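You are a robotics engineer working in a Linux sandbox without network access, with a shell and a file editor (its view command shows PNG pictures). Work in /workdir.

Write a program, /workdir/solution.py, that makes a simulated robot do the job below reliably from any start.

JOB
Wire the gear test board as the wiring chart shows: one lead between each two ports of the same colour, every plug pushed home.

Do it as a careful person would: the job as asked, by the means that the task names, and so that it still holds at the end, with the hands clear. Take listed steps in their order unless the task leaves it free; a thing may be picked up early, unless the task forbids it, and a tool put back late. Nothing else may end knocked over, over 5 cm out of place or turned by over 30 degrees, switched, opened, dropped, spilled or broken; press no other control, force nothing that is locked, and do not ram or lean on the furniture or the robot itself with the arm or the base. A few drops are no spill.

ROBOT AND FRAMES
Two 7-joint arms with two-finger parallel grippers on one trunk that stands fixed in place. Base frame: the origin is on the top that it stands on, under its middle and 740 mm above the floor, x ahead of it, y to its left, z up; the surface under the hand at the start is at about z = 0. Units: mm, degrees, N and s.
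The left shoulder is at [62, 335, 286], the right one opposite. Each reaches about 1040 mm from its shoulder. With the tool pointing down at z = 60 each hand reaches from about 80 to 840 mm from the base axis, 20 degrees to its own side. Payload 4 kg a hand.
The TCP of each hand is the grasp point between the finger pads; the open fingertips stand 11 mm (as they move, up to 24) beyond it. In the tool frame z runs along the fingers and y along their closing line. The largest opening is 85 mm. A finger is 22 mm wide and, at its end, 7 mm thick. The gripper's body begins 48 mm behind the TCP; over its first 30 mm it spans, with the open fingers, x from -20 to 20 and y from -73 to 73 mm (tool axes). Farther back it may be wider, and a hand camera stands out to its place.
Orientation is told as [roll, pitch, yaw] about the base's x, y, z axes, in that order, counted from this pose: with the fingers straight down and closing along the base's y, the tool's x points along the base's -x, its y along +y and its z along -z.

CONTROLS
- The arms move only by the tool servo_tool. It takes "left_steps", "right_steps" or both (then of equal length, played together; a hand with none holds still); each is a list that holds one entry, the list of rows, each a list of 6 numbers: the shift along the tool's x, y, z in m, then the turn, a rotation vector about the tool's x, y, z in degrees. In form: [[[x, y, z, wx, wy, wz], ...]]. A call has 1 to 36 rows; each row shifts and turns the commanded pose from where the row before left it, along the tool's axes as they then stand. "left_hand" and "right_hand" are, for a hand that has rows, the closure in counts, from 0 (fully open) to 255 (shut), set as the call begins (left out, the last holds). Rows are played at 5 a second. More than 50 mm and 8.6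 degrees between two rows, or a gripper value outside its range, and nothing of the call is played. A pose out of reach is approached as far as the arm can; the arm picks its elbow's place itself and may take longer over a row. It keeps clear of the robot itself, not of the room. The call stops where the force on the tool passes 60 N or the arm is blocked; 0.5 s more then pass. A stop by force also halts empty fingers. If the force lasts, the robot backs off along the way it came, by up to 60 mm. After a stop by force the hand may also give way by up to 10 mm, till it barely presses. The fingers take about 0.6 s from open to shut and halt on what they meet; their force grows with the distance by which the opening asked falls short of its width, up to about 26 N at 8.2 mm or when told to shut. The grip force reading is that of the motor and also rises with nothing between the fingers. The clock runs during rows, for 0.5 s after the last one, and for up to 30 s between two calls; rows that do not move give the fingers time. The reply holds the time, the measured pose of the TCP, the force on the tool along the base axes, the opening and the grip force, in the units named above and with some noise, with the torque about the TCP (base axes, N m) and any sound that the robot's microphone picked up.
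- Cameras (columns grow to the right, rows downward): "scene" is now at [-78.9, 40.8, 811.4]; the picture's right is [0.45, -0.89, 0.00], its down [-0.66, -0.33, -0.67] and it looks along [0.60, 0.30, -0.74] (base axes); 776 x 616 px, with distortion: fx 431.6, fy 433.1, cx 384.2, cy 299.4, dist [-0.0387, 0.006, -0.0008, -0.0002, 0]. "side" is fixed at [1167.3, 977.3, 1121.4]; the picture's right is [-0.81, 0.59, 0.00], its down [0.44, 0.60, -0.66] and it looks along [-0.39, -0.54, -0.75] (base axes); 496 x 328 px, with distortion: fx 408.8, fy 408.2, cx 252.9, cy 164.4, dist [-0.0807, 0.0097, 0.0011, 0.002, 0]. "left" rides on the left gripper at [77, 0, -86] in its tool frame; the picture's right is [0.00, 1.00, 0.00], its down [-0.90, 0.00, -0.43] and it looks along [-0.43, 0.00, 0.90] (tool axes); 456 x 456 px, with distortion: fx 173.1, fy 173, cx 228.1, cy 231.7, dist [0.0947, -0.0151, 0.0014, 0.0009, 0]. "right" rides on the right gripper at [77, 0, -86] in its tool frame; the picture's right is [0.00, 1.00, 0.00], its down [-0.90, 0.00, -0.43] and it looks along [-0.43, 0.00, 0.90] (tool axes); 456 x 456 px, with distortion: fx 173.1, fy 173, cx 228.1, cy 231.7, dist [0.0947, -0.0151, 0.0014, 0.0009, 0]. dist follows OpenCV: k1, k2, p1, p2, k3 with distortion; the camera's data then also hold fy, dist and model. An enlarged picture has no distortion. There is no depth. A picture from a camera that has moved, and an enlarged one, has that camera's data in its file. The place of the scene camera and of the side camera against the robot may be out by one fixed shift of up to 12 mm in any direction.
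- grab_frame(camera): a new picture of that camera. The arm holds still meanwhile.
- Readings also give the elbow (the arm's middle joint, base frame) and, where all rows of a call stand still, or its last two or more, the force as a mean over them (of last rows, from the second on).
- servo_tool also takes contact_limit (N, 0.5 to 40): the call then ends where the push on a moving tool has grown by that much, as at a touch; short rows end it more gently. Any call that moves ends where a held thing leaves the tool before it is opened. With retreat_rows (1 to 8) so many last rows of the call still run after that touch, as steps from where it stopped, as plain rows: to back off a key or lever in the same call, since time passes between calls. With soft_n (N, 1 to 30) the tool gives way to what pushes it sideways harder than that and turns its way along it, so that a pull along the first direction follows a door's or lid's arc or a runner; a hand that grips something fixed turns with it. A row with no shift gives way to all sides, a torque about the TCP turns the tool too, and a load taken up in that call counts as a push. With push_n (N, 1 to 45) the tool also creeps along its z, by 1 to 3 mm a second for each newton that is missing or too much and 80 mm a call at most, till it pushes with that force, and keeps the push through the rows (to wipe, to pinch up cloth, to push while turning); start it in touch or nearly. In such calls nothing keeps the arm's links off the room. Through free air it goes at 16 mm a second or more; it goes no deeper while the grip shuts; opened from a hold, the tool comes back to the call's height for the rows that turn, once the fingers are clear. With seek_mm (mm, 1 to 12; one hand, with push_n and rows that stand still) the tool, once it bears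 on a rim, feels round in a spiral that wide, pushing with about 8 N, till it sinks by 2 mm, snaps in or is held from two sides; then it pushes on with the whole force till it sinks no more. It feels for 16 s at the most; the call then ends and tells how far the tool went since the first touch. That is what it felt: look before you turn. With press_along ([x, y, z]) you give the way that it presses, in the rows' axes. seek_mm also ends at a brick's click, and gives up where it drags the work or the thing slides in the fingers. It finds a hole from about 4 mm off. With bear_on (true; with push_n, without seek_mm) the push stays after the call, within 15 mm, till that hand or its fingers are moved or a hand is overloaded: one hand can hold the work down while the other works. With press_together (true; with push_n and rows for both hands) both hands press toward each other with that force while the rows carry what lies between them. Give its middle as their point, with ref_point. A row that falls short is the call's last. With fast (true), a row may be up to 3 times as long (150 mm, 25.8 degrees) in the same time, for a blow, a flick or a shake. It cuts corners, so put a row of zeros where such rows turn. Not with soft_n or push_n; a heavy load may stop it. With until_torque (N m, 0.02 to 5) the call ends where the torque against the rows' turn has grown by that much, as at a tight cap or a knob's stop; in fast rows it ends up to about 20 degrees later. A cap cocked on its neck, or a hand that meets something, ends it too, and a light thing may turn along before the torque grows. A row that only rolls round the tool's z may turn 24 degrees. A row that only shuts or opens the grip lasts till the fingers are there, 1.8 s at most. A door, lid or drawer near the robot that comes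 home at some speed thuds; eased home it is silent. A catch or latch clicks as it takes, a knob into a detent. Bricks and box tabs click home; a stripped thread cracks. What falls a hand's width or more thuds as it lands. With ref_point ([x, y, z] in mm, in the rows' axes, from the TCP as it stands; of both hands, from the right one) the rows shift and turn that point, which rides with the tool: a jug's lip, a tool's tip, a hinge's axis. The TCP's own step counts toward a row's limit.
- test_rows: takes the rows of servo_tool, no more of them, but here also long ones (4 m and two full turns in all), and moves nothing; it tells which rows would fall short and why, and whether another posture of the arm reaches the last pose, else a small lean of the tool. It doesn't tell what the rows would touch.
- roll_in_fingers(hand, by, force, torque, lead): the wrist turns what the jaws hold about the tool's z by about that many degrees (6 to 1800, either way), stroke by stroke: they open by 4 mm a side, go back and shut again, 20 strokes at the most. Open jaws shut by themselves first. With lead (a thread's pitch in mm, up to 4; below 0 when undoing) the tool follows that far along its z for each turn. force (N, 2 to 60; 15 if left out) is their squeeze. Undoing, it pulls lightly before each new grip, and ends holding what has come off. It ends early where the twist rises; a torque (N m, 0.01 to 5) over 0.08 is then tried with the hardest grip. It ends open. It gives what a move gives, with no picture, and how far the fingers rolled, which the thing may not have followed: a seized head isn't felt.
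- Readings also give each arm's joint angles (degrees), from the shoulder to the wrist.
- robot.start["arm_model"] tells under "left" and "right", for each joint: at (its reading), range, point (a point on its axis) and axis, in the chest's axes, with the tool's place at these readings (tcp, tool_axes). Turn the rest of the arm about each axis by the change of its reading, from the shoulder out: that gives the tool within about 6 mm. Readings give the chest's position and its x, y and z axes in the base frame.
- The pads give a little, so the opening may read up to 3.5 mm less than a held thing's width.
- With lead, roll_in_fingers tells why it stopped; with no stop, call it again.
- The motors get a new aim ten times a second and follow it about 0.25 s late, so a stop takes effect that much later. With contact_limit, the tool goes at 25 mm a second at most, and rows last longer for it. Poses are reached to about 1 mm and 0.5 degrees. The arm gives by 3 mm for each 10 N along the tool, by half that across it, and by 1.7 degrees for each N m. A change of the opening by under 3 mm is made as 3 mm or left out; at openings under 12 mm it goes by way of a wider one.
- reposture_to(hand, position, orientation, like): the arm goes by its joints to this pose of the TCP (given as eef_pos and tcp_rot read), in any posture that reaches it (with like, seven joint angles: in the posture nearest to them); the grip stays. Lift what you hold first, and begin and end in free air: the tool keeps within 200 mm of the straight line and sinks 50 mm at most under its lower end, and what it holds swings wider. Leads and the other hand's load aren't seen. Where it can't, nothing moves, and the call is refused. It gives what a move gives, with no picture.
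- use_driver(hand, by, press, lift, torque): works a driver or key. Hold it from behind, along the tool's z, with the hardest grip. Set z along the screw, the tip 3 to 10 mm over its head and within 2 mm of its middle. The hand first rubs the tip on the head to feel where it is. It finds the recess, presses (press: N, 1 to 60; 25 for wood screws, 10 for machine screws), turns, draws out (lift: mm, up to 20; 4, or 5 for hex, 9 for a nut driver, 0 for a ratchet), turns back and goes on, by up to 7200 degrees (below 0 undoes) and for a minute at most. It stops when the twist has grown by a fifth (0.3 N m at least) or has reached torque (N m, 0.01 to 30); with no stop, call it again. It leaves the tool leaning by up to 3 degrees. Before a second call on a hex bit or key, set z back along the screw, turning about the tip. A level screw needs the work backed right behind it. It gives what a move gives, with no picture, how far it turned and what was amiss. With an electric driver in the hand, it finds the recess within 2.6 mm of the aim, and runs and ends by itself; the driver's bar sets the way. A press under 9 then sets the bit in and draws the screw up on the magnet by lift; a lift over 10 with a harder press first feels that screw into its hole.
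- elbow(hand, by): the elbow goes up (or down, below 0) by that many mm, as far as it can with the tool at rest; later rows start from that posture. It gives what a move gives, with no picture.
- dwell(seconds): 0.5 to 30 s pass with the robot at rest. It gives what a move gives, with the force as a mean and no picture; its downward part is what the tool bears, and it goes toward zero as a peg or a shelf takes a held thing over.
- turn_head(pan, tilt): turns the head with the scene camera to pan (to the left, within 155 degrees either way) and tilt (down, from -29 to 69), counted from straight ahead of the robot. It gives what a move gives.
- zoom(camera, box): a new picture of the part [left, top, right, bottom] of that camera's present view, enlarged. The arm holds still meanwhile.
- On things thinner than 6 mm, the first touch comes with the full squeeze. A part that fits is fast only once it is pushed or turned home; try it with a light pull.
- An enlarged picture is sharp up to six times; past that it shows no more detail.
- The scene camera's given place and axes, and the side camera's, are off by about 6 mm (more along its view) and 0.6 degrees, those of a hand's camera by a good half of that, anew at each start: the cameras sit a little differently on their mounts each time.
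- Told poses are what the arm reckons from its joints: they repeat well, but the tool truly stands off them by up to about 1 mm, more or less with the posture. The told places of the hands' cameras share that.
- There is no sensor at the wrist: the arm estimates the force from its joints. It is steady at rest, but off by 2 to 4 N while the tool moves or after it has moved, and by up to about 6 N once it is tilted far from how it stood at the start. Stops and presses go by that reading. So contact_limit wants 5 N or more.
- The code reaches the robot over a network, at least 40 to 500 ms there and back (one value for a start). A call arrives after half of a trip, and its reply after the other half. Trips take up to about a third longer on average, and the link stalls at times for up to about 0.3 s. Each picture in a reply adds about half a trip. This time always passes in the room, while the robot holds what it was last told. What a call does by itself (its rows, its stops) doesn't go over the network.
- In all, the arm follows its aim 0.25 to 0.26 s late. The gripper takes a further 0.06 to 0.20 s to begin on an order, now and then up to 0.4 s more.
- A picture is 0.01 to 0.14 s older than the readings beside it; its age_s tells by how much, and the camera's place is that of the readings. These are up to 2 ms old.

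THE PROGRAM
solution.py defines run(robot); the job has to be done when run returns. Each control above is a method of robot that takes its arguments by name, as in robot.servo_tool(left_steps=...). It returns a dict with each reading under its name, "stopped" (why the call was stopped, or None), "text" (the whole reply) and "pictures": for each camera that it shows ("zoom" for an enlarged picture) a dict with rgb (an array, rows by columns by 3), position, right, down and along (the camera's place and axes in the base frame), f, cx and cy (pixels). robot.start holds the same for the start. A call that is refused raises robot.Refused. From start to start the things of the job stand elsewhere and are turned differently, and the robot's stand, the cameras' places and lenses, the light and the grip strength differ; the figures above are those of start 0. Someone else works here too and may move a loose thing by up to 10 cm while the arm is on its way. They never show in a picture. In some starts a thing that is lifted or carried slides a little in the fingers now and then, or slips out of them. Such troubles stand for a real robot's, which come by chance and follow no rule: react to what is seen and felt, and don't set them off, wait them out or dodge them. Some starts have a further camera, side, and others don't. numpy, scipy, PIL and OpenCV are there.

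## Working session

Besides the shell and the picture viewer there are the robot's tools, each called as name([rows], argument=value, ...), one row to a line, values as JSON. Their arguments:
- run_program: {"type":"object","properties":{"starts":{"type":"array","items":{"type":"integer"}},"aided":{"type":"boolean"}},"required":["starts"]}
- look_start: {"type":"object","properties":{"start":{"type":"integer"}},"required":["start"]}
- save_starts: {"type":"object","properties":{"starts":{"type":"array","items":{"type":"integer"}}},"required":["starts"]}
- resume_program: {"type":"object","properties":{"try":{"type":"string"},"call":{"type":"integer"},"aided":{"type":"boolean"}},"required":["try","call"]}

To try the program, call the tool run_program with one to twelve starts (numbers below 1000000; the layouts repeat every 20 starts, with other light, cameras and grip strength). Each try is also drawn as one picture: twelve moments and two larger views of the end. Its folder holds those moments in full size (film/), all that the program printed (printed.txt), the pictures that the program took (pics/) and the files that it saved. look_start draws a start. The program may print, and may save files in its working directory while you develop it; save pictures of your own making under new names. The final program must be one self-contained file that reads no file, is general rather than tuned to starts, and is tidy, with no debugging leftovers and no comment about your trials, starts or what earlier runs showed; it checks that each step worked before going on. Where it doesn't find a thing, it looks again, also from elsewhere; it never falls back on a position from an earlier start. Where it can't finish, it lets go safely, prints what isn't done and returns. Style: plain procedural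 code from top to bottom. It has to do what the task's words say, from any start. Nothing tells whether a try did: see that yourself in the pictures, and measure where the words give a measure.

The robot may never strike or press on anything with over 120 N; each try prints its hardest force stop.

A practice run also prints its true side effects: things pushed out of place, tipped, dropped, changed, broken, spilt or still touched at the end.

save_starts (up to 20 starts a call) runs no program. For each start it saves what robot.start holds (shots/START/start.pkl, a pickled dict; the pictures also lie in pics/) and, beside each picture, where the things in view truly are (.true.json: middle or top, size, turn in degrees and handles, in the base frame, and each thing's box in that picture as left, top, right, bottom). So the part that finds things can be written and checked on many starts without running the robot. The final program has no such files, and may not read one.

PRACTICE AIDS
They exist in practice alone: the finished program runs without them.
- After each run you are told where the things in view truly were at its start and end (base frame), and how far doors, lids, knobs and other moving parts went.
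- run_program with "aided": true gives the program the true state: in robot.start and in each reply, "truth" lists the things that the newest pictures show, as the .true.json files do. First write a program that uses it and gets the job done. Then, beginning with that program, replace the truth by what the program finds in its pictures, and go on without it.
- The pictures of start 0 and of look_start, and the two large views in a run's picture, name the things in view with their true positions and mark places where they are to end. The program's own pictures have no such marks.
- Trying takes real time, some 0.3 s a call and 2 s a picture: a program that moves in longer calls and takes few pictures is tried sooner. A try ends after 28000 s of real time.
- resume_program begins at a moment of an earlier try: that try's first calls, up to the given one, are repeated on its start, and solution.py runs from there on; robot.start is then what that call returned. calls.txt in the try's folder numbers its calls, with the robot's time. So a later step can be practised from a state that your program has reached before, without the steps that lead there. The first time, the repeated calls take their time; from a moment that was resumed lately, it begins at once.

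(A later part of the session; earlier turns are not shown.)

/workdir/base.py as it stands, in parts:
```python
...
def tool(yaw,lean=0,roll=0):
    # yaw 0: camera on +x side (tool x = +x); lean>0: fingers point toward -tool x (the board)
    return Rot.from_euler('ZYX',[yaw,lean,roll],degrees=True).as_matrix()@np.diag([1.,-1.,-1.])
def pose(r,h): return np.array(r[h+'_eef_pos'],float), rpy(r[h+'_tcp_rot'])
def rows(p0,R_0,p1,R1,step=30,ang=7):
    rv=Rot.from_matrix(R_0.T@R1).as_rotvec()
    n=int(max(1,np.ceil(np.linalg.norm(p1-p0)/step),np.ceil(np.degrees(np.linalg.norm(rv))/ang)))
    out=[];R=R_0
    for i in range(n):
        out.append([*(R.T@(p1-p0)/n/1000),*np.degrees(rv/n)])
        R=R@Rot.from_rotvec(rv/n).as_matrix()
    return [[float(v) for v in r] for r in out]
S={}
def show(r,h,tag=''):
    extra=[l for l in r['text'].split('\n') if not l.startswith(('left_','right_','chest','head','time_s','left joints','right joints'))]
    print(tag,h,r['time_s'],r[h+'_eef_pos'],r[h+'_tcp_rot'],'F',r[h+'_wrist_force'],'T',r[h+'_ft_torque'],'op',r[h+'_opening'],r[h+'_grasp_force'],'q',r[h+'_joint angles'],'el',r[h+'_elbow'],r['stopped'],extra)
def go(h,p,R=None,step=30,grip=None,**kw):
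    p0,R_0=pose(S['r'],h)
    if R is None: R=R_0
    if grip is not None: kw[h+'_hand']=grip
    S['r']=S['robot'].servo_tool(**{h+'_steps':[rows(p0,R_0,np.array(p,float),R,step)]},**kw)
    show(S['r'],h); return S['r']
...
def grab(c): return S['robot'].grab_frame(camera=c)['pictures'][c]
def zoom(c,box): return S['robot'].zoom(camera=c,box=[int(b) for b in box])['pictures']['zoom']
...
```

run_program(starts=[1,3,8,11,15,17])

```text
start 1: the program ran to its end; ended at 8 s after 13 calls; force stops 0; side effects: none; picture: runs/006_start1/film.png
truly, at the start (base frame, mm): gear lead middle [714.0, -216.0, 2.0]; white plug middle [628.0, -176.0, 6.0], turned 54.0 degrees; white plug middle [651.0, -146.0, 6.0], turned 54.0 degrees; gear lead middle [748.0, -48.0, 2.0]; white plug middle [655.0, -64.0, 6.0], turned 88.0 degrees; white plug middle [656.0, -26.0, 6.0], turned 88.0 degrees; gear lead middle [672.0, 5.0, 2.0]; white plug middle [581.0, -17.0, 6.0], turned 91.0 degrees; white plug middle [580.0, 21.0, 6.0], turned 91.0 degrees; gear lead middle [634.0, 124.0, 2.0]; white plug middle [542.0, 112.0, 6.0], turned 89.0 degrees; white plug middle [542.0, 151.0, 6.0], turned 89.0 degrees; gear lead middle [723.0, 164.0, 2.0]; white plug middle [629.0, 150.0, 6.0], turned 86.0 degrees; white plug middle [632.0, 189.0, 6.0], turned 86.0 degrees; gear lead middle [679.0, 233.0, 2.0]
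truly, at the end (base frame, mm): gear lead middle [714.0, -216.0, 2.0]; white plug middle [628.0, -176.0, 6.0], turned 54.0 degrees; white plug middle [651.0, -146.0, 6.0], turned 54.0 degrees; gear lead middle [748.0, -48.0, 2.0]; white plug middle [655.0, -64.0, 6.0], turned 88.0 degrees; white plug middle [656.0, -26.0, 6.0], turned 88.0 degrees; gear lead middle [672.0, 5.0, 2.0]; white plug middle [581.0, -17.0, 6.0], turned 91.0 degrees; white plug middle [580.0, 21.0, 6.0], turned 91.0 degrees; gear lead middle [634.0, 124.0, 2.0]; white plug middle [542.0, 112.0, 6.0], turned 89.0 degrees; white plug middle [542.0, 151.0, 6.0], turned 89.0 degrees; gear lead middle [723.0, 164.0, 2.0]; white plug middle [629.0, 150.0, 6.0], turned 86.0 degrees; white plug middle [632.0, 189.0, 6.0], turned 86.0 degrees; gear lead middle [679.0, 233.0, 2.0]
 left 1.0 [416.9, 346.9, 420.3] [0.0, 0.0, -0.1] F [1.0, 2.3, 0.6] T [-0.25, 0.02, -0.06] op 85.2 0.0 q [115.7, -29.6, 79.1, 81.0, 29.9, 103.2, 149.4] el [156.9, 508.0, 654.9] None []
 right 1.0 [498.6, -335.5, 420.2] [0.1, 0.0, -0.1] F [-1.0, 1.0, 0.6] T [-0.04, -0.09, 0.05] op 85.2 0.0 q [136.1, -35.6, 92.9, 66.2, 37.5, 107.4, 150.4] el [240.9, -488.0, 632.1] None []
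 left 2.9 [474.1, 340.5, 413.9] [0.0, -0.5, -41.2] F [-0.2, -0.7, 2.2] T [0.15, -0.13, -0.02] op 85.2 0.1 q [134.6, -47.9, 68.0, 72.6, 51.0, 117.3, 175.5] el [283.0, 543.0, 571.8] None ['left hand out of reach, approached as far as the arm can: row 6 (row 6: joint 6, 7 at its end (1 is at the shoulder); short by 6.0 mm and 4.0 degrees)']
 right 2.9 [489.7, -335.4, 415.0] [-0.3, -0.1, -45.3] F [0.2, 0.9, 2.0] T [-0.16, -0.08, -0.2] op 85.2 0.0 q [135.6, -28.6, 104.7, 69.0, 28.5, 101.9, 112.0] el [209.0, -457.9, 658.1] None ['left hand out of reach, approached as far as the arm can: row 6 (row 6: joint 6, 7 at its end (1 is at the shoulder); short by 6.0 mm and 4.0 degrees)']
 left 3.9 [474.1, 339.6, 413.8] [0.0, -0.5, -41.1] F [0.1, -0.2, 2.0] T [0.1, -0.09, 0.0] op 85.2 0.2 q [134.6, -47.8, 68.1, 72.6, 51.0, 117.2, 175.3] el [283.1, 542.1, 573.1] None ['left hand out of reach, approached as far as the arm can: row 1 (row 1: joint 6, 7 at its end (1 is at the shoulder); short by 8.0 mm and 7.0 degrees)']
 right 3.9 [488.6, -336.8, 412.9] [0.1, -0.3, -52.9] F [-0.2, 1.3, 0.3] T [-0.27, -0.24, 0.04] op 85.2 0.0 q [134.8, -27.5, 106.0, 70.0, 27.2, 100.4, 105.6] el [202.9, -454.9, 662.1] None ['left hand out of reach, approached as far as the arm can: row 1 (row 1: joint 6, 7 at its end (1 is at the shoulder); short by 8.0 mm and 7.0 degrees)']
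 left 4.8 [474.3, 338.8, 411.3] [0.1, -0.5, -42.1] F [1.9, 0.6, 3.6] T [-0.08, 0.22, -0.12] op 85.2 0.1 q [134.7, -48.1, 67.9, 73.1, 51.1, 117.1, 175.9] el [284.1, 542.9, 571.0] None ['left hand out of reach, approached as far as the arm can: row 1 (row 1: joint 6, 7 at its end (1 is at the shoulder); short by 10.0 mm and 6.0 degrees)']
 left 7.6 [474.4, 337.6, 409.1] [0.4, -0.7, -42.6] F [2.2, 0.4, 3.0] T [-0.02, 0.23, -0.01] op 85.2 0.1 q [135.0, -48.9, 66.6, 73.9, 52.1, 117.3, 175.2] el [288.1, 544.9, 567.2] None ['left hand out of reach, approached as far as the arm can: row 1 (row 1: joint 6, 7 at its end (1 is at the shoulder); short by 12.0 mm and 6.0 degrees)']

start 3: the program ran to its end; ended at 11 s after 13 calls; force stops 0; side effects: none; picture: runs/006_start3/film.png
truly, at the start (base frame, mm): gear lead middle [822.0, 22.0, 2.0]; white plug middle [731.0, -3.0, 6.0], turned 93.0 degrees; white plug middle [729.0, 35.0, 6.0], turned 93.0 degrees; gear lead middle [807.0, 112.0, 2.0]; white plug middle [722.0, 71.0, 6.0], turned 104.0 degrees; white plug middle [713.0, 108.0, 6.0], turned 104.0 degrees; gear lead middle [804.0, 173.0, 2.0]; white plug middle [711.0, 163.0, 6.0], turned 84.0 degrees; white plug middle [714.0, 201.0, 6.0], turned 84.0 degrees; gear lead middle [788.0, 243.0, 2.0]; white plug middle [694.0, 246.0, 6.0], turned 76.0 degrees; white plug middle [703.0, 283.0, 6.0], turned 77.0 degrees; gear lead middle [665.0, 267.0, 3.0]; white plug middle [601.0, 217.0, 6.0], turned 62.0 degrees; white plug middle [618.0, 251.0, 6.0], turned 62.0 degrees; gear lead middle [799.0, 427.0, 3.0]
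truly, at the end (base frame, mm): gear lead middle [822.0, 22.0, 2.0]; white plug middle [731.0, -3.0, 6.0], turned 93.0 degrees; white plug middle [729.0, 35.0, 6.0], turned 93.0 degrees; gear lead middle [807.0, 112.0, 2.0]; white plug middle [722.0, 71.0, 6.0], turned 104.0 degrees; white plug middle [713.0, 108.0, 6.0], turned 104.0 degrees; gear lead middle [804.0, 173.0, 2.0]; white plug middle [711.0, 163.0, 6.0], turned 84.0 degrees; white plug middle [714.0, 201.0, 6.0], turned 84.0 degrees; gear lead middle [788.0, 243.0, 2.0]; white plug middle [694.0, 246.0, 6.0], turned 76.0 degrees; white plug middle [703.0, 283.0, 6.0], turned 77.0 degrees; gear lead middle [665.0, 267.0, 3.0]; white plug middle [601.0, 217.0, 6.0], turned 62.0 degrees; white plug middle [618.0, 251.0, 6.0], turned 62.0 degrees; gear lead middle [799.0, 427.0, 3.0]
 left 1.2 [517.8, 426.3, 420.7] [0.1, -0.1, 0.0] F [-0.8, -1.2, -2.1] T [0.05, -0.17, -0.04] op 85.2 0.1 q [14.1, 25.3, 48.2, 59.3, -19.0, 102.4, -153.1] el [240.0, 292.0, 664.0] None []
 right 1.2 [373.4, -43.5, 419.8] [0.0, -0.1, 0.0] F [-0.4, -1.1, -1.7] T [0.48, -0.13, -0.25] op 85.2 0.1 q [37.6, 15.8, -6.9, 67.3, 2.0, 97.0, 136.0] el [153.2, -265.0, 691.0] None []
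 left 4.3 [540.4, 334.9, 409.7] [0.1, -0.2, -90.2] F [-0.9, -1.5, -1.1] T [0.05, -0.12, -0.02] op 85.2 0.0 q [13.9, 24.4, 26.9, 58.2, -11.1, 99.6, -80.8] el [233.0, 293.8, 668.1] None []
 right 4.3 [480.5, -335.6, 410.5] [-0.1, -0.2, -90.2] F [0.0, 0.0, -0.5] T [0.2, -0.08, -0.26] op 85.2 0.1 q [10.7, 14.8, 16.3, 70.6, -3.9, 95.3, 94.6] el [169.0, -315.0, 692.1] None []
 left 7.3 [589.3, 299.8, 328.9] [-0.3, -0.2, -179.8] F [1.7, -1.2, -2.3] T [0.06, 0.24, 0.18] op 85.2 0.1 q [6.9, 31.0, 7.0, 60.5, -3.3, 88.9, -0.9] el [276.0, 308.9, 645.8] None []
 right 7.3 [479.7, -359.7, 379.8] [-0.1, 0.0, 180.0] F [-0.2, -0.4, 0.2] T [0.35, -0.13, -0.24] op 85.2 0.0 q [18.8, 15.5, 32.3, 76.8, -8.3, 90.0, 12.5] el [171.0, -299.0, 690.1] None []
 left 8.4 [640.7, 270.3, 271.1] [0.1, -0.2, -179.7] F [0.2, 0.7, -1.0] T [-0.3, -0.01, 0.05] op 85.2 0.1 q [8.5, 40.1, 6.5, 54.9, -4.4, 85.4, -3.5] el [328.9, 294.9, 607.1] None []
 left 10.4 [659.7, 269.5, 200.1] [0.0, 12.1, 179.8] F [0.8, -0.8, 0.5] T [0.11, -0.04, 0.15] op 85.2 0.1 q [10.0, 36.2, 6.4, 76.8, -3.4, 55.1, -3.3] el [306.0, 291.9, 625.1] None []

start 8: the program ran to its end; ended at 12 s after 13 calls; force stops 0; side effects: none; picture: runs/006_start8/film.png
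truly, at the start (base frame, mm): gear lead middle [790.0, -2.0, 2.0]; white plug middle [701.0, -35.0, 6.0], turned 99.0 degrees; white plug middle [696.0, 3.0, 6.0], turned 99.0 degrees; gear lead middle [845.0, 193.0, 1.0]; white plug middle [752.0, 177.0, 6.0], turned 88.0 degrees; white plug middle [754.0, 215.0, 6.0], turned 87.0 degrees; gear lead middle [752.0, 131.0, 2.0]; white plug middle [657.0, 129.0, 6.0], turned 79.0 degrees; white plug middle [664.0, 167.0, 6.0], turned 79.0 degrees; gear lead middle [769.0, 296.0, 4.0]; white plug middle [694.0, 243.0, 5.0], turned 112.0 degrees; white plug middle [688.0, 253.0, 6.0], turned 114.0 degrees; gear lead middle [726.0, 304.0, 10.0]; white plug middle [793.0, 221.0, 6.0], turned -103.0 degrees; white plug middle [621.0, 373.0, 5.0], turned 65.0 degrees; gear lead middle [734.0, 425.0, 2.0]
truly, at the end (base frame, mm): gear lead middle [790.0, -2.0, 2.0]; white plug middle [701.0, -35.0, 6.0], turned 99.0 degrees; white plug middle [696.0, 3.0, 6.0], turned 99.0 degrees; gear lead middle [845.0, 193.0, 1.0]; white plug middle [752.0, 177.0, 6.0], turned 88.0 degrees; white plug middle [754.0, 215.0, 6.0], turned 87.0 degrees; gear lead middle [752.0, 131.0, 2.0]; white plug middle [657.0, 129.0, 6.0], turned 79.0 degrees; white plug middle [664.0, 167.0, 6.0], turned 79.0 degrees; gear lead middle [769.0, 296.0, 4.0]; white plug middle [694.0, 243.0, 5.0], turned 112.0 degrees; white plug middle [688.0, 253.0, 6.0], turned 114.0 degrees; gear lead middle [726.0, 304.0, 10.0]; white plug middle [793.0, 221.0, 6.0], turned -103.0 degrees; white plug middle [621.0, 373.0, 5.0], turned 65.0 degrees; gear lead middle [734.0, 425.0, 2.0]
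 left 1.0 [395.4, 474.7, 420.4] [0.0, -0.1, -0.1] F [-2.5, -1.1, 0.2] T [0.2, -0.29, -0.02] op 85.2 0.0 q [6.7, 7.2, 36.1, 79.1, -4.3, 94.9, -151.2] el [116.9, 330.1, 703.0] None []
 right 1.0 [374.4, -36.5, 420.6] [0.1, 0.0, -0.1] F [-0.9, 0.0, -0.1] T [-0.07, 0.03, -0.13] op 85.2 0.1 q [41.4, 16.4, -2.2, 66.2, 0.6, 97.3, 136.5] el [151.9, -255.9, 690.1] None []
 left 4.7 [540.6, 335.3, 408.5] [-0.1, -0.2, -89.8] F [-1.9, -0.1, -0.7] T [-0.06, -0.17, 0.13] op 85.2 0.1 q [8.4, 24.0, 16.9, 57.9, -7.1, 99.2, -84.2] el [231.1, 310.0, 670.0] None []
 right 4.7 [480.2, -333.5, 410.7] [0.0, 0.0, -89.8] F [-1.6, -0.3, 0.6] T [0.15, -0.1, 0.01] op 85.2 0.0 q [16.1, 15.0, 23.8, 70.8, -6.0, 95.4, 96.6] el [169.1, -305.1, 692.1] None []
 left 8.5 [589.4, 300.6, 331.0] [-0.4, -0.2, -179.9] F [-2.4, -1.1, 0.9] T [0.04, -0.38, 0.26] op 85.2 0.1 q [2.3, 31.2, -1.9, 59.9, 1.4, 89.2, -4.0] el [278.0, 326.8, 646.0] None []
 right 8.5 [480.4, -360.9, 379.2] [0.0, 0.0, -180.0] F [-0.5, 1.0, 1.0] T [-0.08, 0.14, -0.1] op 85.2 0.1 q [24.0, 16.4, 40.0, 77.0, -10.4, 90.3, 14.9] el [174.9, -286.0, 687.8] None []
 left 9.7 [640.1, 269.6, 269.7] [0.0, 0.1, -179.9] F [-2.9, -0.2, 0.2] T [-0.04, -0.47, 0.07] op 85.2 0.1 q [5.0, 40.0, -1.9, 55.4, 1.2, 84.6, -6.6] el [330.0, 311.9, 607.8] None []
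 left 12.0 [660.1, 268.9, 200.0] [0.1, 11.9, 179.7] F [-1.2, 1.3, 0.6] T [-0.26, -0.32, -0.07] op 85.2 0.0 q [5.3, 36.5, -1.6, 76.3, 2.6, 55.4, -7.5] el [308.9, 312.1, 624.0] None []

start 11: the program ran to its end; ended at 6 s after 13 calls; force stops 0; side effects: none; picture: runs/006_start11/film.png
truly, at the start (base frame, mm): gear lead middle [796.0, -56.0, 1.0]; white plug middle [713.0, -99.0, 5.0], turned 105.0 degrees; white plug middle [703.0, -62.0, 5.0], turned 105.0 degrees; gear lead middle [697.0, -39.0, 2.0]; white plug middle [602.0, -43.0, 6.0], turned 56.0 degrees; white plug middle [624.0, -12.0, 6.0], turned 56.0 degrees; gear lead middle [638.0, 33.0, 2.0]; white plug middle [544.0, 46.0, 6.0], turned 70.0 degrees; white plug middle [557.0, 82.0, 6.0], turned 70.0 degrees; gear lead middle [656.0, 120.0, 2.0]; white plug middle [568.0, 154.0, 6.0], turned 58.0 degrees; white plug middle [589.0, 186.0, 6.0], turned 58.0 degrees; gear lead middle [658.0, 283.0, 2.0]; white plug middle [576.0, 238.0, 6.0], turned 107.0 degrees; white plug middle [565.0, 274.0, 6.0], turned 107.0 degrees; gear lead middle [650.0, 328.0, 6.0]
truly, at the end (base frame, mm): gear lead middle [796.0, -56.0, 1.0]; white plug middle [713.0, -99.0, 5.0], turned 105.0 degrees; white plug middle [703.0, -62.0, 5.0], turned 105.0 degrees; gear lead middle [697.0, -39.0, 2.0]; white plug middle [602.0, -43.0, 6.0], turned 56.0 degrees; white plug middle [624.0, -12.0, 6.0], turned 56.0 degrees; gear lead middle [638.0, 33.0, 2.0]; white plug middle [544.0, 46.0, 6.0], turned 70.0 degrees; white plug middle [557.0, 82.0, 6.0], turned 70.0 degrees; gear lead middle [656.0, 120.0, 2.0]; white plug middle [568.0, 154.0, 6.0], turned 58.0 degrees; white plug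 middle [589.0, 186.0, 6.0], turned 58.0 degrees; gear lead middle [658.0, 283.0, 2.0]; white plug middle [576.0, 238.0, 6.0], turned 107.0 degrees; white plug middle [565.0, 274.0, 6.0], turned 107.0 degrees; gear lead middle [650.0, 328.0, 6.0]
.9, 573.8] None ['left hand out of reach, approached as far as the arm can: row 6 (row 6: joint 6, 7 at its end (1 is at the shoulder); short by 5.0 mm and 4.0 degrees)', 'right hand out of reach, approached as far as the arm can: row 6 (row 6: joint 6, 7 at its end (1 is at the shoulder); short by 1.0 mm and 4.0 degrees)']
 right 2.9 [489.2, -335.9, 414.4] [0.1, -0.4, -40.8] F [-0.1, 0.3, 0.2] T [-0.13, -0.24, -0.01] op 85.2 0.0 q [42.9, 44.4, 109.3, 69.8, -48.3, 117.2, -175.1] el [288.0, -136.9, 582.0] None ['left hand out of reach, approached as far as the arm can: row 6 (row 6: joint 6, 7 at its end (1 is at the shoulder); short by 5.0 mm and 4.0 degrees)', 'right hand out of reach, approached as far as the arm can: row 6 (row 6: joint 6, 7 at its end (1 is at the shoulder); short by 1.0 mm and 4.0 degrees)']
 left 3.6 [487.5, 322.7, 414.1] [-0.1, 0.0, -41.5] F [-0.7, 1.2, -0.1] T [-0.32, -0.15, -0.27] op 85.2 0.1 q [139.0, -47.6, 70.8, 69.6, 51.8, 117.5, 175.7] el [297.9, 523.9, 573.8] None ['left hand out of reach, approached as far as the arm can: row 1 (row 1: joint 6, 7 at its end (1 is at the shoulder); short by 7.0 mm and 7.0 degrees)', 'right hand out of reach, approached as far as the arm can: row 1 (row 1: joint 6, 7 at its end (1 is at the shoulder); short by 2.0 mm and 7.0 degrees)']
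 right 3.6 [489.1, -336.2, 414.2] [0.1, -0.3, -41.3] F [-0.2, -0.2, 0.1] T [-0.15, -0.15, -0.01] op 85.2 0.1 q [42.8, 44.4, 109.2, 69.8, -48.3, 117.3, -175.6] el [288.0, -136.9, 582.0] None ['left hand out of reach, approached as far as the arm can: row 1 (row 1: joint 6, 7 at its end (1 is at the shoulder); short by 7.0 mm and 7.0 degrees)', 'right hand out of reach, approached as far as the arm can: row 1 (row 1: joint 6, 7 at its end (1 is at the shoulder); short by 2.0 mm and 7.0 degrees)']
 left 4.4 [487.4, 321.7, 412.2] [0.3, -0.4, -42.0] F [-0.7, 1.2, 0.0] T [-0.39, -0.12, -0.18] op 85.2 0.1 q [139.0, -48.4, 69.4, 70.5, 52.8, 117.6, 175.1] el [300.9, 526.0, 570.1] None ['left hand out of reach, approached as far as the arm can: row 1 (row 1: joint 6, 7 at its end (1 is at the shoulder); short by 9.0 mm and 6.0 degrees)']
 left 5.7 [488.1, 320.0, 409.7] [0.3, -0.4, -43.0] F [-1.3, 1.5, 0.7] T [-0.21, -0.18, 0.0] op 85.2 0.2 q [139.2, -48.7, 69.3, 71.0, 53.0, 117.4, 175.6] el [302.0, 527.1, 568.0] None ['left hand out of reach, approached as far as the arm can: row 1 (row 1: joint 6, 7 at its end (1 is at the shoulder); short by 12.0 mm and 6.0 degrees)']

start 15: the program ran to its end; ended at 10 s after 13 calls; force stops 0; side effects: none; picture: runs/006_start15/film.png
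truly, at the start (base frame, mm): gear lead middle [836.0, -64.0, 2.0]; white plug middle [756.0, -113.0, 6.0], turned 109.0 degrees; white plug middle [743.0, -77.0, 6.0], turned 109.0 degrees; gear lead middle [776.0, -20.0, 2.0]; white plug middle [682.0, -30.0, 6.0], turned 87.0 degrees; white plug middle [686.0, 7.0, 6.0], turned 84.0 degrees; gear lead middle [684.0, -67.0, 10.0]; white plug middle [605.0, -32.0, 5.0], turned -107.0 degrees; white plug middle [615.0, -3.0, 6.0], turned -138.0 degrees; gear lead middle [724.0, 193.0, 4.0]; white plug middle [645.0, 137.0, 5.0], turned 116.0 degrees; white plug middle [634.0, 174.0, 5.0], turned 113.0 degrees; gear lead middle [727.0, 250.0, 3.0]; white plug middle [637.0, 242.0, 5.0], turned 83.0 degrees; white plug middle [634.0, 280.0, 6.0], turned 83.0 degrees; gear lead middle [752.0, 377.0, 2.0]
truly, at the end (base frame, mm): gear lead middle [836.0, -64.0, 2.0]; white plug middle [756.0, -113.0, 6.0], turned 109.0 degrees; white plug middle [743.0, -77.0, 6.0], turned 109.0 degrees; gear lead middle [776.0, -20.0, 2.0]; white plug middle [682.0, -30.0, 6.0], turned 87.0 degrees; white plug middle [686.0, 7.0, 6.0], turned 84.0 degrees; gear lead middle [684.0, -67.0, 10.0]; white plug middle [605.0, -32.0, 5.0], turned -107.0 degrees; white plug middle [615.0, -3.0, 6.0], turned -138.0 degrees; gear lead middle [724.0, 193.0, 4.0]; white plug middle [645.0, 137.0, 5.0], turned 116.0 degrees; white plug middle [634.0, 174.0, 5.0], turned 113.0 degrees; gear lead middle [727.0, 250.0, 3.0]; white plug middle [637.0, 242.0, 5.0], turned 83.0 degrees; white plug middle [634.0, 280.0, 6.0], turned 83.0 degrees; gear lead middle [752.0, 377.0, 2.0]
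 left 1.2 [444.4, 404.6, 420.5] [0.1, -0.1, 0.0] F [-0.2, 0.2, 0.2] T [0.06, 0.01, 0.01] op 85.3 0.0 q [12.8, 11.1, 31.2, 74.5, -5.7, 95.8, -162.7] el [143.0, 318.1, 698.0] None []
 right 1.2 [374.4, -32.0, 420.5] [0.0, -0.1, 0.0] F [0.2, -0.5, -0.4] T [-0.07, 0.08, -0.13] op 85.3 0.1 q [43.0, 16.7, -0.4, 65.7, 0.2, 97.4, 136.6] el [152.0, -251.2, 689.0] None []
 left 4.1 [540.4, 335.0, 409.1] [0.0, -0.1, -89.8] F [-0.2, 1.0, 0.6] T [-0.27, 0.08, 0.12] op 85.3 0.1 q [7.0, 23.8, 14.2, 57.8, -5.8, 99.0, -85.2] el [231.0, 314.9, 670.2] None []
 right 4.1 [480.9, -336.0, 409.4] [-0.2, 0.1, -90.0] F [-1.4, 3.2, 0.7] T [-0.64, -0.06, 0.01] op 85.3 0.0 q [16.8, 15.4, 25.7, 70.8, -6.7, 95.5, 97.4] el [171.0, -302.9, 691.0] None []
 left 7.1 [589.8, 299.9, 329.7] [-0.1, -0.2, 179.6] F [-1.5, -0.8, 1.5] T [0.2, -0.23, -0.1] op 85.3 0.0 q [0.8, 31.3, -4.6, 60.0, 2.4, 89.0, -4.4] el [278.0, 332.2, 646.0] None []
 right 7.1 [479.7, -359.4, 380.3] [-0.1, -0.1, 180.0] F [-1.3, 1.6, 2.1] T [-0.36, -0.12, 0.01] op 85.3 0.1 q [25.4, 16.6, 42.1, 76.9, -11.1, 90.8, 15.3] el [175.1, -282.9, 687.8] None []
 left 8.3 [640.3, 269.8, 270.2] [-0.2, 0.0, -179.7] F [-0.6, -0.1, 1.2] T [-0.01, 0.02, 0.08] op 85.3 0.1 q [4.2, 40.2, -4.0, 55.0, 2.8, 84.9, -7.8] el [331.0, 315.9, 608.0] None []
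 left 10.1 [660.2, 270.8, 200.3] [-0.1, 12.1, 179.9] F [-0.5, 1.5, 0.6] T [-0.18, 0.07, 0.03] op 85.3 0.1 q [4.2, 36.4, -3.6, 76.5, 4.4, 55.2, -8.9] el [309.2, 317.0, 625.1] None []

start 17: the program ran to its end; ended at 7 s after 13 calls; force stops 0; side effects: none; picture: runs/006_start17/film.png
truly, at the start (base frame, mm): gear lead middle [749.0, -107.0, 2.0]; white plug middle [655.0, -112.0, 6.0], turned 81.0 degrees; white plug middle [661.0, -74.0, 6.0], turned 81.0 degrees; gear lead middle [796.0, -34.0, 2.0]; white plug middle [701.0, -38.0, 6.0], turned 81.0 degrees; white plug middle [707.0, 0.0, 6.0], turned 81.0 degrees; gear lead middle [782.0, 91.0, 2.0]; white plug middle [689.0, 75.0, 6.0], turned 88.0 degrees; white plug middle [690.0, 113.0, 6.0], turned 88.0 degrees; gear lead middle [679.0, 143.0, 4.0]; white plug middle [619.0, 68.0, 6.0], turned 121.0 degrees; white plug middle [599.0, 100.0, 5.0], turned 121.0 degrees; gear lead middle [700.0, 180.0, 2.0]; white plug middle [613.0, 144.0, 6.0], turned 101.0 degrees; white plug middle [606.0, 182.0, 6.0], turned 101.0 degrees; gear lead middle [707.0, 244.0, 2.0]
truly, at the end (base frame, mm): gear lead middle [749.0, -107.0, 2.0]; white plug middle [655.0, -112.0, 6.0], turned 81.0 degrees; white plug middle [661.0, -74.0, 6.0], turned 81.0 degrees; gear lead middle [796.0, -34.0, 2.0]; white plug middle [701.0, -38.0, 6.0], turned 81.0 degrees; white plug middle [707.0, 0.0, 6.0], turned 81.0 degrees; gear lead middle [782.0, 91.0, 2.0]; white plug middle [689.0, 75.0, 6.0], turned 88.0 degrees; white plug middle [690.0, 113.0, 6.0], turned 88.0 degrees; gear lead middle [679.0, 143.0, 4.0]; white plug middle [619.0, 68.0, 6.0], turned 121.0 degrees; white plug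 middle [599.0, 100.0, 5.0], turned 121.0 degrees; gear lead middle [700.0, 180.0, 2.0]; white plug middle [613.0, 144.0, 6.0], turned 101.0 degrees; white plug middle [606.0, 182.0, 6.0], turned 101.0 degrees; gear lead middle [707.0, 244.0, 2.0]
 left 0.8 [380.3, 259.2, 420.2] [-0.1, -0.1, 0.0] F [0.1, -0.3, -1.3] T [-0.12, -0.15, -0.03] op 85.3 0.0 q [-36.1, 5.1, -53.1, 82.6, 4.0, 94.2, 163.5] el [81.0, 354.9, 705.0] None []
 right 0.8 [374.1, -35.5, 420.4] [0.0, 0.0, 0.1] F [0.7, -0.5, -0.6] T [0.08, 0.15, -0.07] op 85.3 0.0 q [41.5, 16.4, -2.2, 66.2, 0.6, 97.4, 136.6] el [153.0, -255.0, 689.1] None []
 left 3.1 [465.6, 299.0, 414.3] [-0.1, 0.1, -47.8] F [-1.8, -1.7, -0.4] T [0.17, -0.47, -0.03] op 85.3 0.0 q [-35.8, 47.6, -109.9, 70.5, 51.4, 117.6, 175.4] el [300.1, 521.0, 574.0] None ['left hand out of reach, approached as far as the arm can: row 7 (row 7: joint 6, 7 at its end (1 is at the shoulder); short by 10.0 mm and 5.0 degrees)']
 right 3.1 [435.6, -210.5, 414.5] [0.0, -0.1, -52.7] F [-0.8, 0.7, 1.5] T [-0.01, -0.14, -0.01] op 85.3 0.1 q [27.0, 10.9, 12.2, 74.7, -2.2, 94.6, 112.1] el [134.1, -298.0, 699.0] None ['left hand out of reach, approached as far as the arm can: row 7 (row 7: joint 6, 7 at its end (1 is at the shoulder); short by 10.0 mm and 5.0 degrees)']
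 left 4.0 [465.7, 298.4, 413.0] [0.0, 0.1, -48.3] F [-2.0, -1.6, 0.0] T [0.1, -0.51, -0.03] op 85.3 0.0 q [-35.6, 47.6, -109.8, 70.7, 51.4, 117.5, 175.7] el [301.1, 519.9, 574.0] None ['left hand out of reach, approached as far as the arm can: row 1 (row 1: joint 6, 7 at its end (1 is at the shoulder); short by 8.0 mm and 7.0 degrees)']
 right 4.0 [438.6, -219.6, 411.4] [-0.1, -0.2, -60.6] F [0.5, 1.5, 0.6] T [-0.09, 0.13, -0.08] op 85.3 0.0 q [26.5, 10.9, 13.3, 75.3, -2.3, 94.1, 105.8] el [135.0, -299.0, 699.0] None ['left hand out of reach, approached as far as the arm can: row 1 (row 1: joint 6, 7 at its end (1 is at the shoulder); short by 8.0 mm and 7.0 degrees)']
 left 4.8 [465.5, 297.8, 411.1] [0.1, -0.3, -48.7] F [-1.4, -0.5, 0.8] T [0.06, -0.22, -0.2] op 85.3 0.0 q [-35.8, 48.4, -111.1, 71.5, 52.2, 117.5, 175.2] el [303.8, 523.1, 569.8] None ['left hand out of reach, approached as far as the arm can: row 1 (row 1: joint 6, 7 at its end (1 is at the shoulder); short by 10.0 mm and 6.0 degrees)']
 left 7.1 [466.0, 296.9, 408.9] [0.2, -0.3, -49.5] F [-1.4, -1.1, -0.7] T [0.06, -0.24, 0.01] op 85.3 0.2 q [-35.7, 48.6, -111.2, 71.9, 52.4, 117.3, 175.7] el [305.0, 522.9, 568.2] None ['left hand out of reach, approached as far as the arm can: row 1 (row 1: joint 6, 7 at its end (1 is at the shoulder); short by 13.0 mm and 6.0 degrees)']
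```

```bash
cd /workdir; ls runs
```

```text
002_start0
003_start0
004_start0
005_start0
006_start1
006_start11
006_start15
006_start17
006_start3
006_start8
```

```bash
cd /workdir
sed -i 's/^    print(tag,h,\(.*\))$/    print(tag,h,\1,file=open("log.txt","a"))/' base.py
cat base.py > solution.py; cat >> solution.py <<'E'
def both(pl,Rl,pr,Rr):
    a=rows(*pose(S['r'],'left'),np.array(pl,float),Rl,45,8);b=rows(*pose(S['r'],'right'),np.array(pr,float),Rr,45,8)
    n=max(len(a),len(b));a+=[[0.]*6]*(n-len(a));b+=[[0.]*6]*(n-len(b))
    S['r']=S['robot'].servo_tool(left_steps=[a],right_steps=[b]);show(S['r'],'left');show(S['r'],'right')
def run(robot):
    S['r']=robot.start; S['robot']=robot
    l=np.array(S['r']['left_eef_pos']);r=np.array(S['r']['right_eef_pos'])
    both([l[0],l[1],440],tool(180),[r[0],r[1],440],tool(180))
    for h,p in (('right',[470,-350,440]),('left',[520,335,440])):
        try:
            S['r']=robot.reposture_to(hand=h,position=p,orientation=[0,0,180],like=[0,25,0,60,0,95,0]); show(S['r'],h,'rep')
        except robot.Refused as e: print(h,e)
    go('left',[640,270,270],tool(0))
    grab('left')
    for u in (0,152,304):
        zoom('left',[u,70,u+152,222])
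    for u in (0,114,228):
        zoom('left',[u,40,u+228,268])
    print(S['r']['left_joint angles'],S['r']['right_joint angles'])
E
```

```text
(no output)
```

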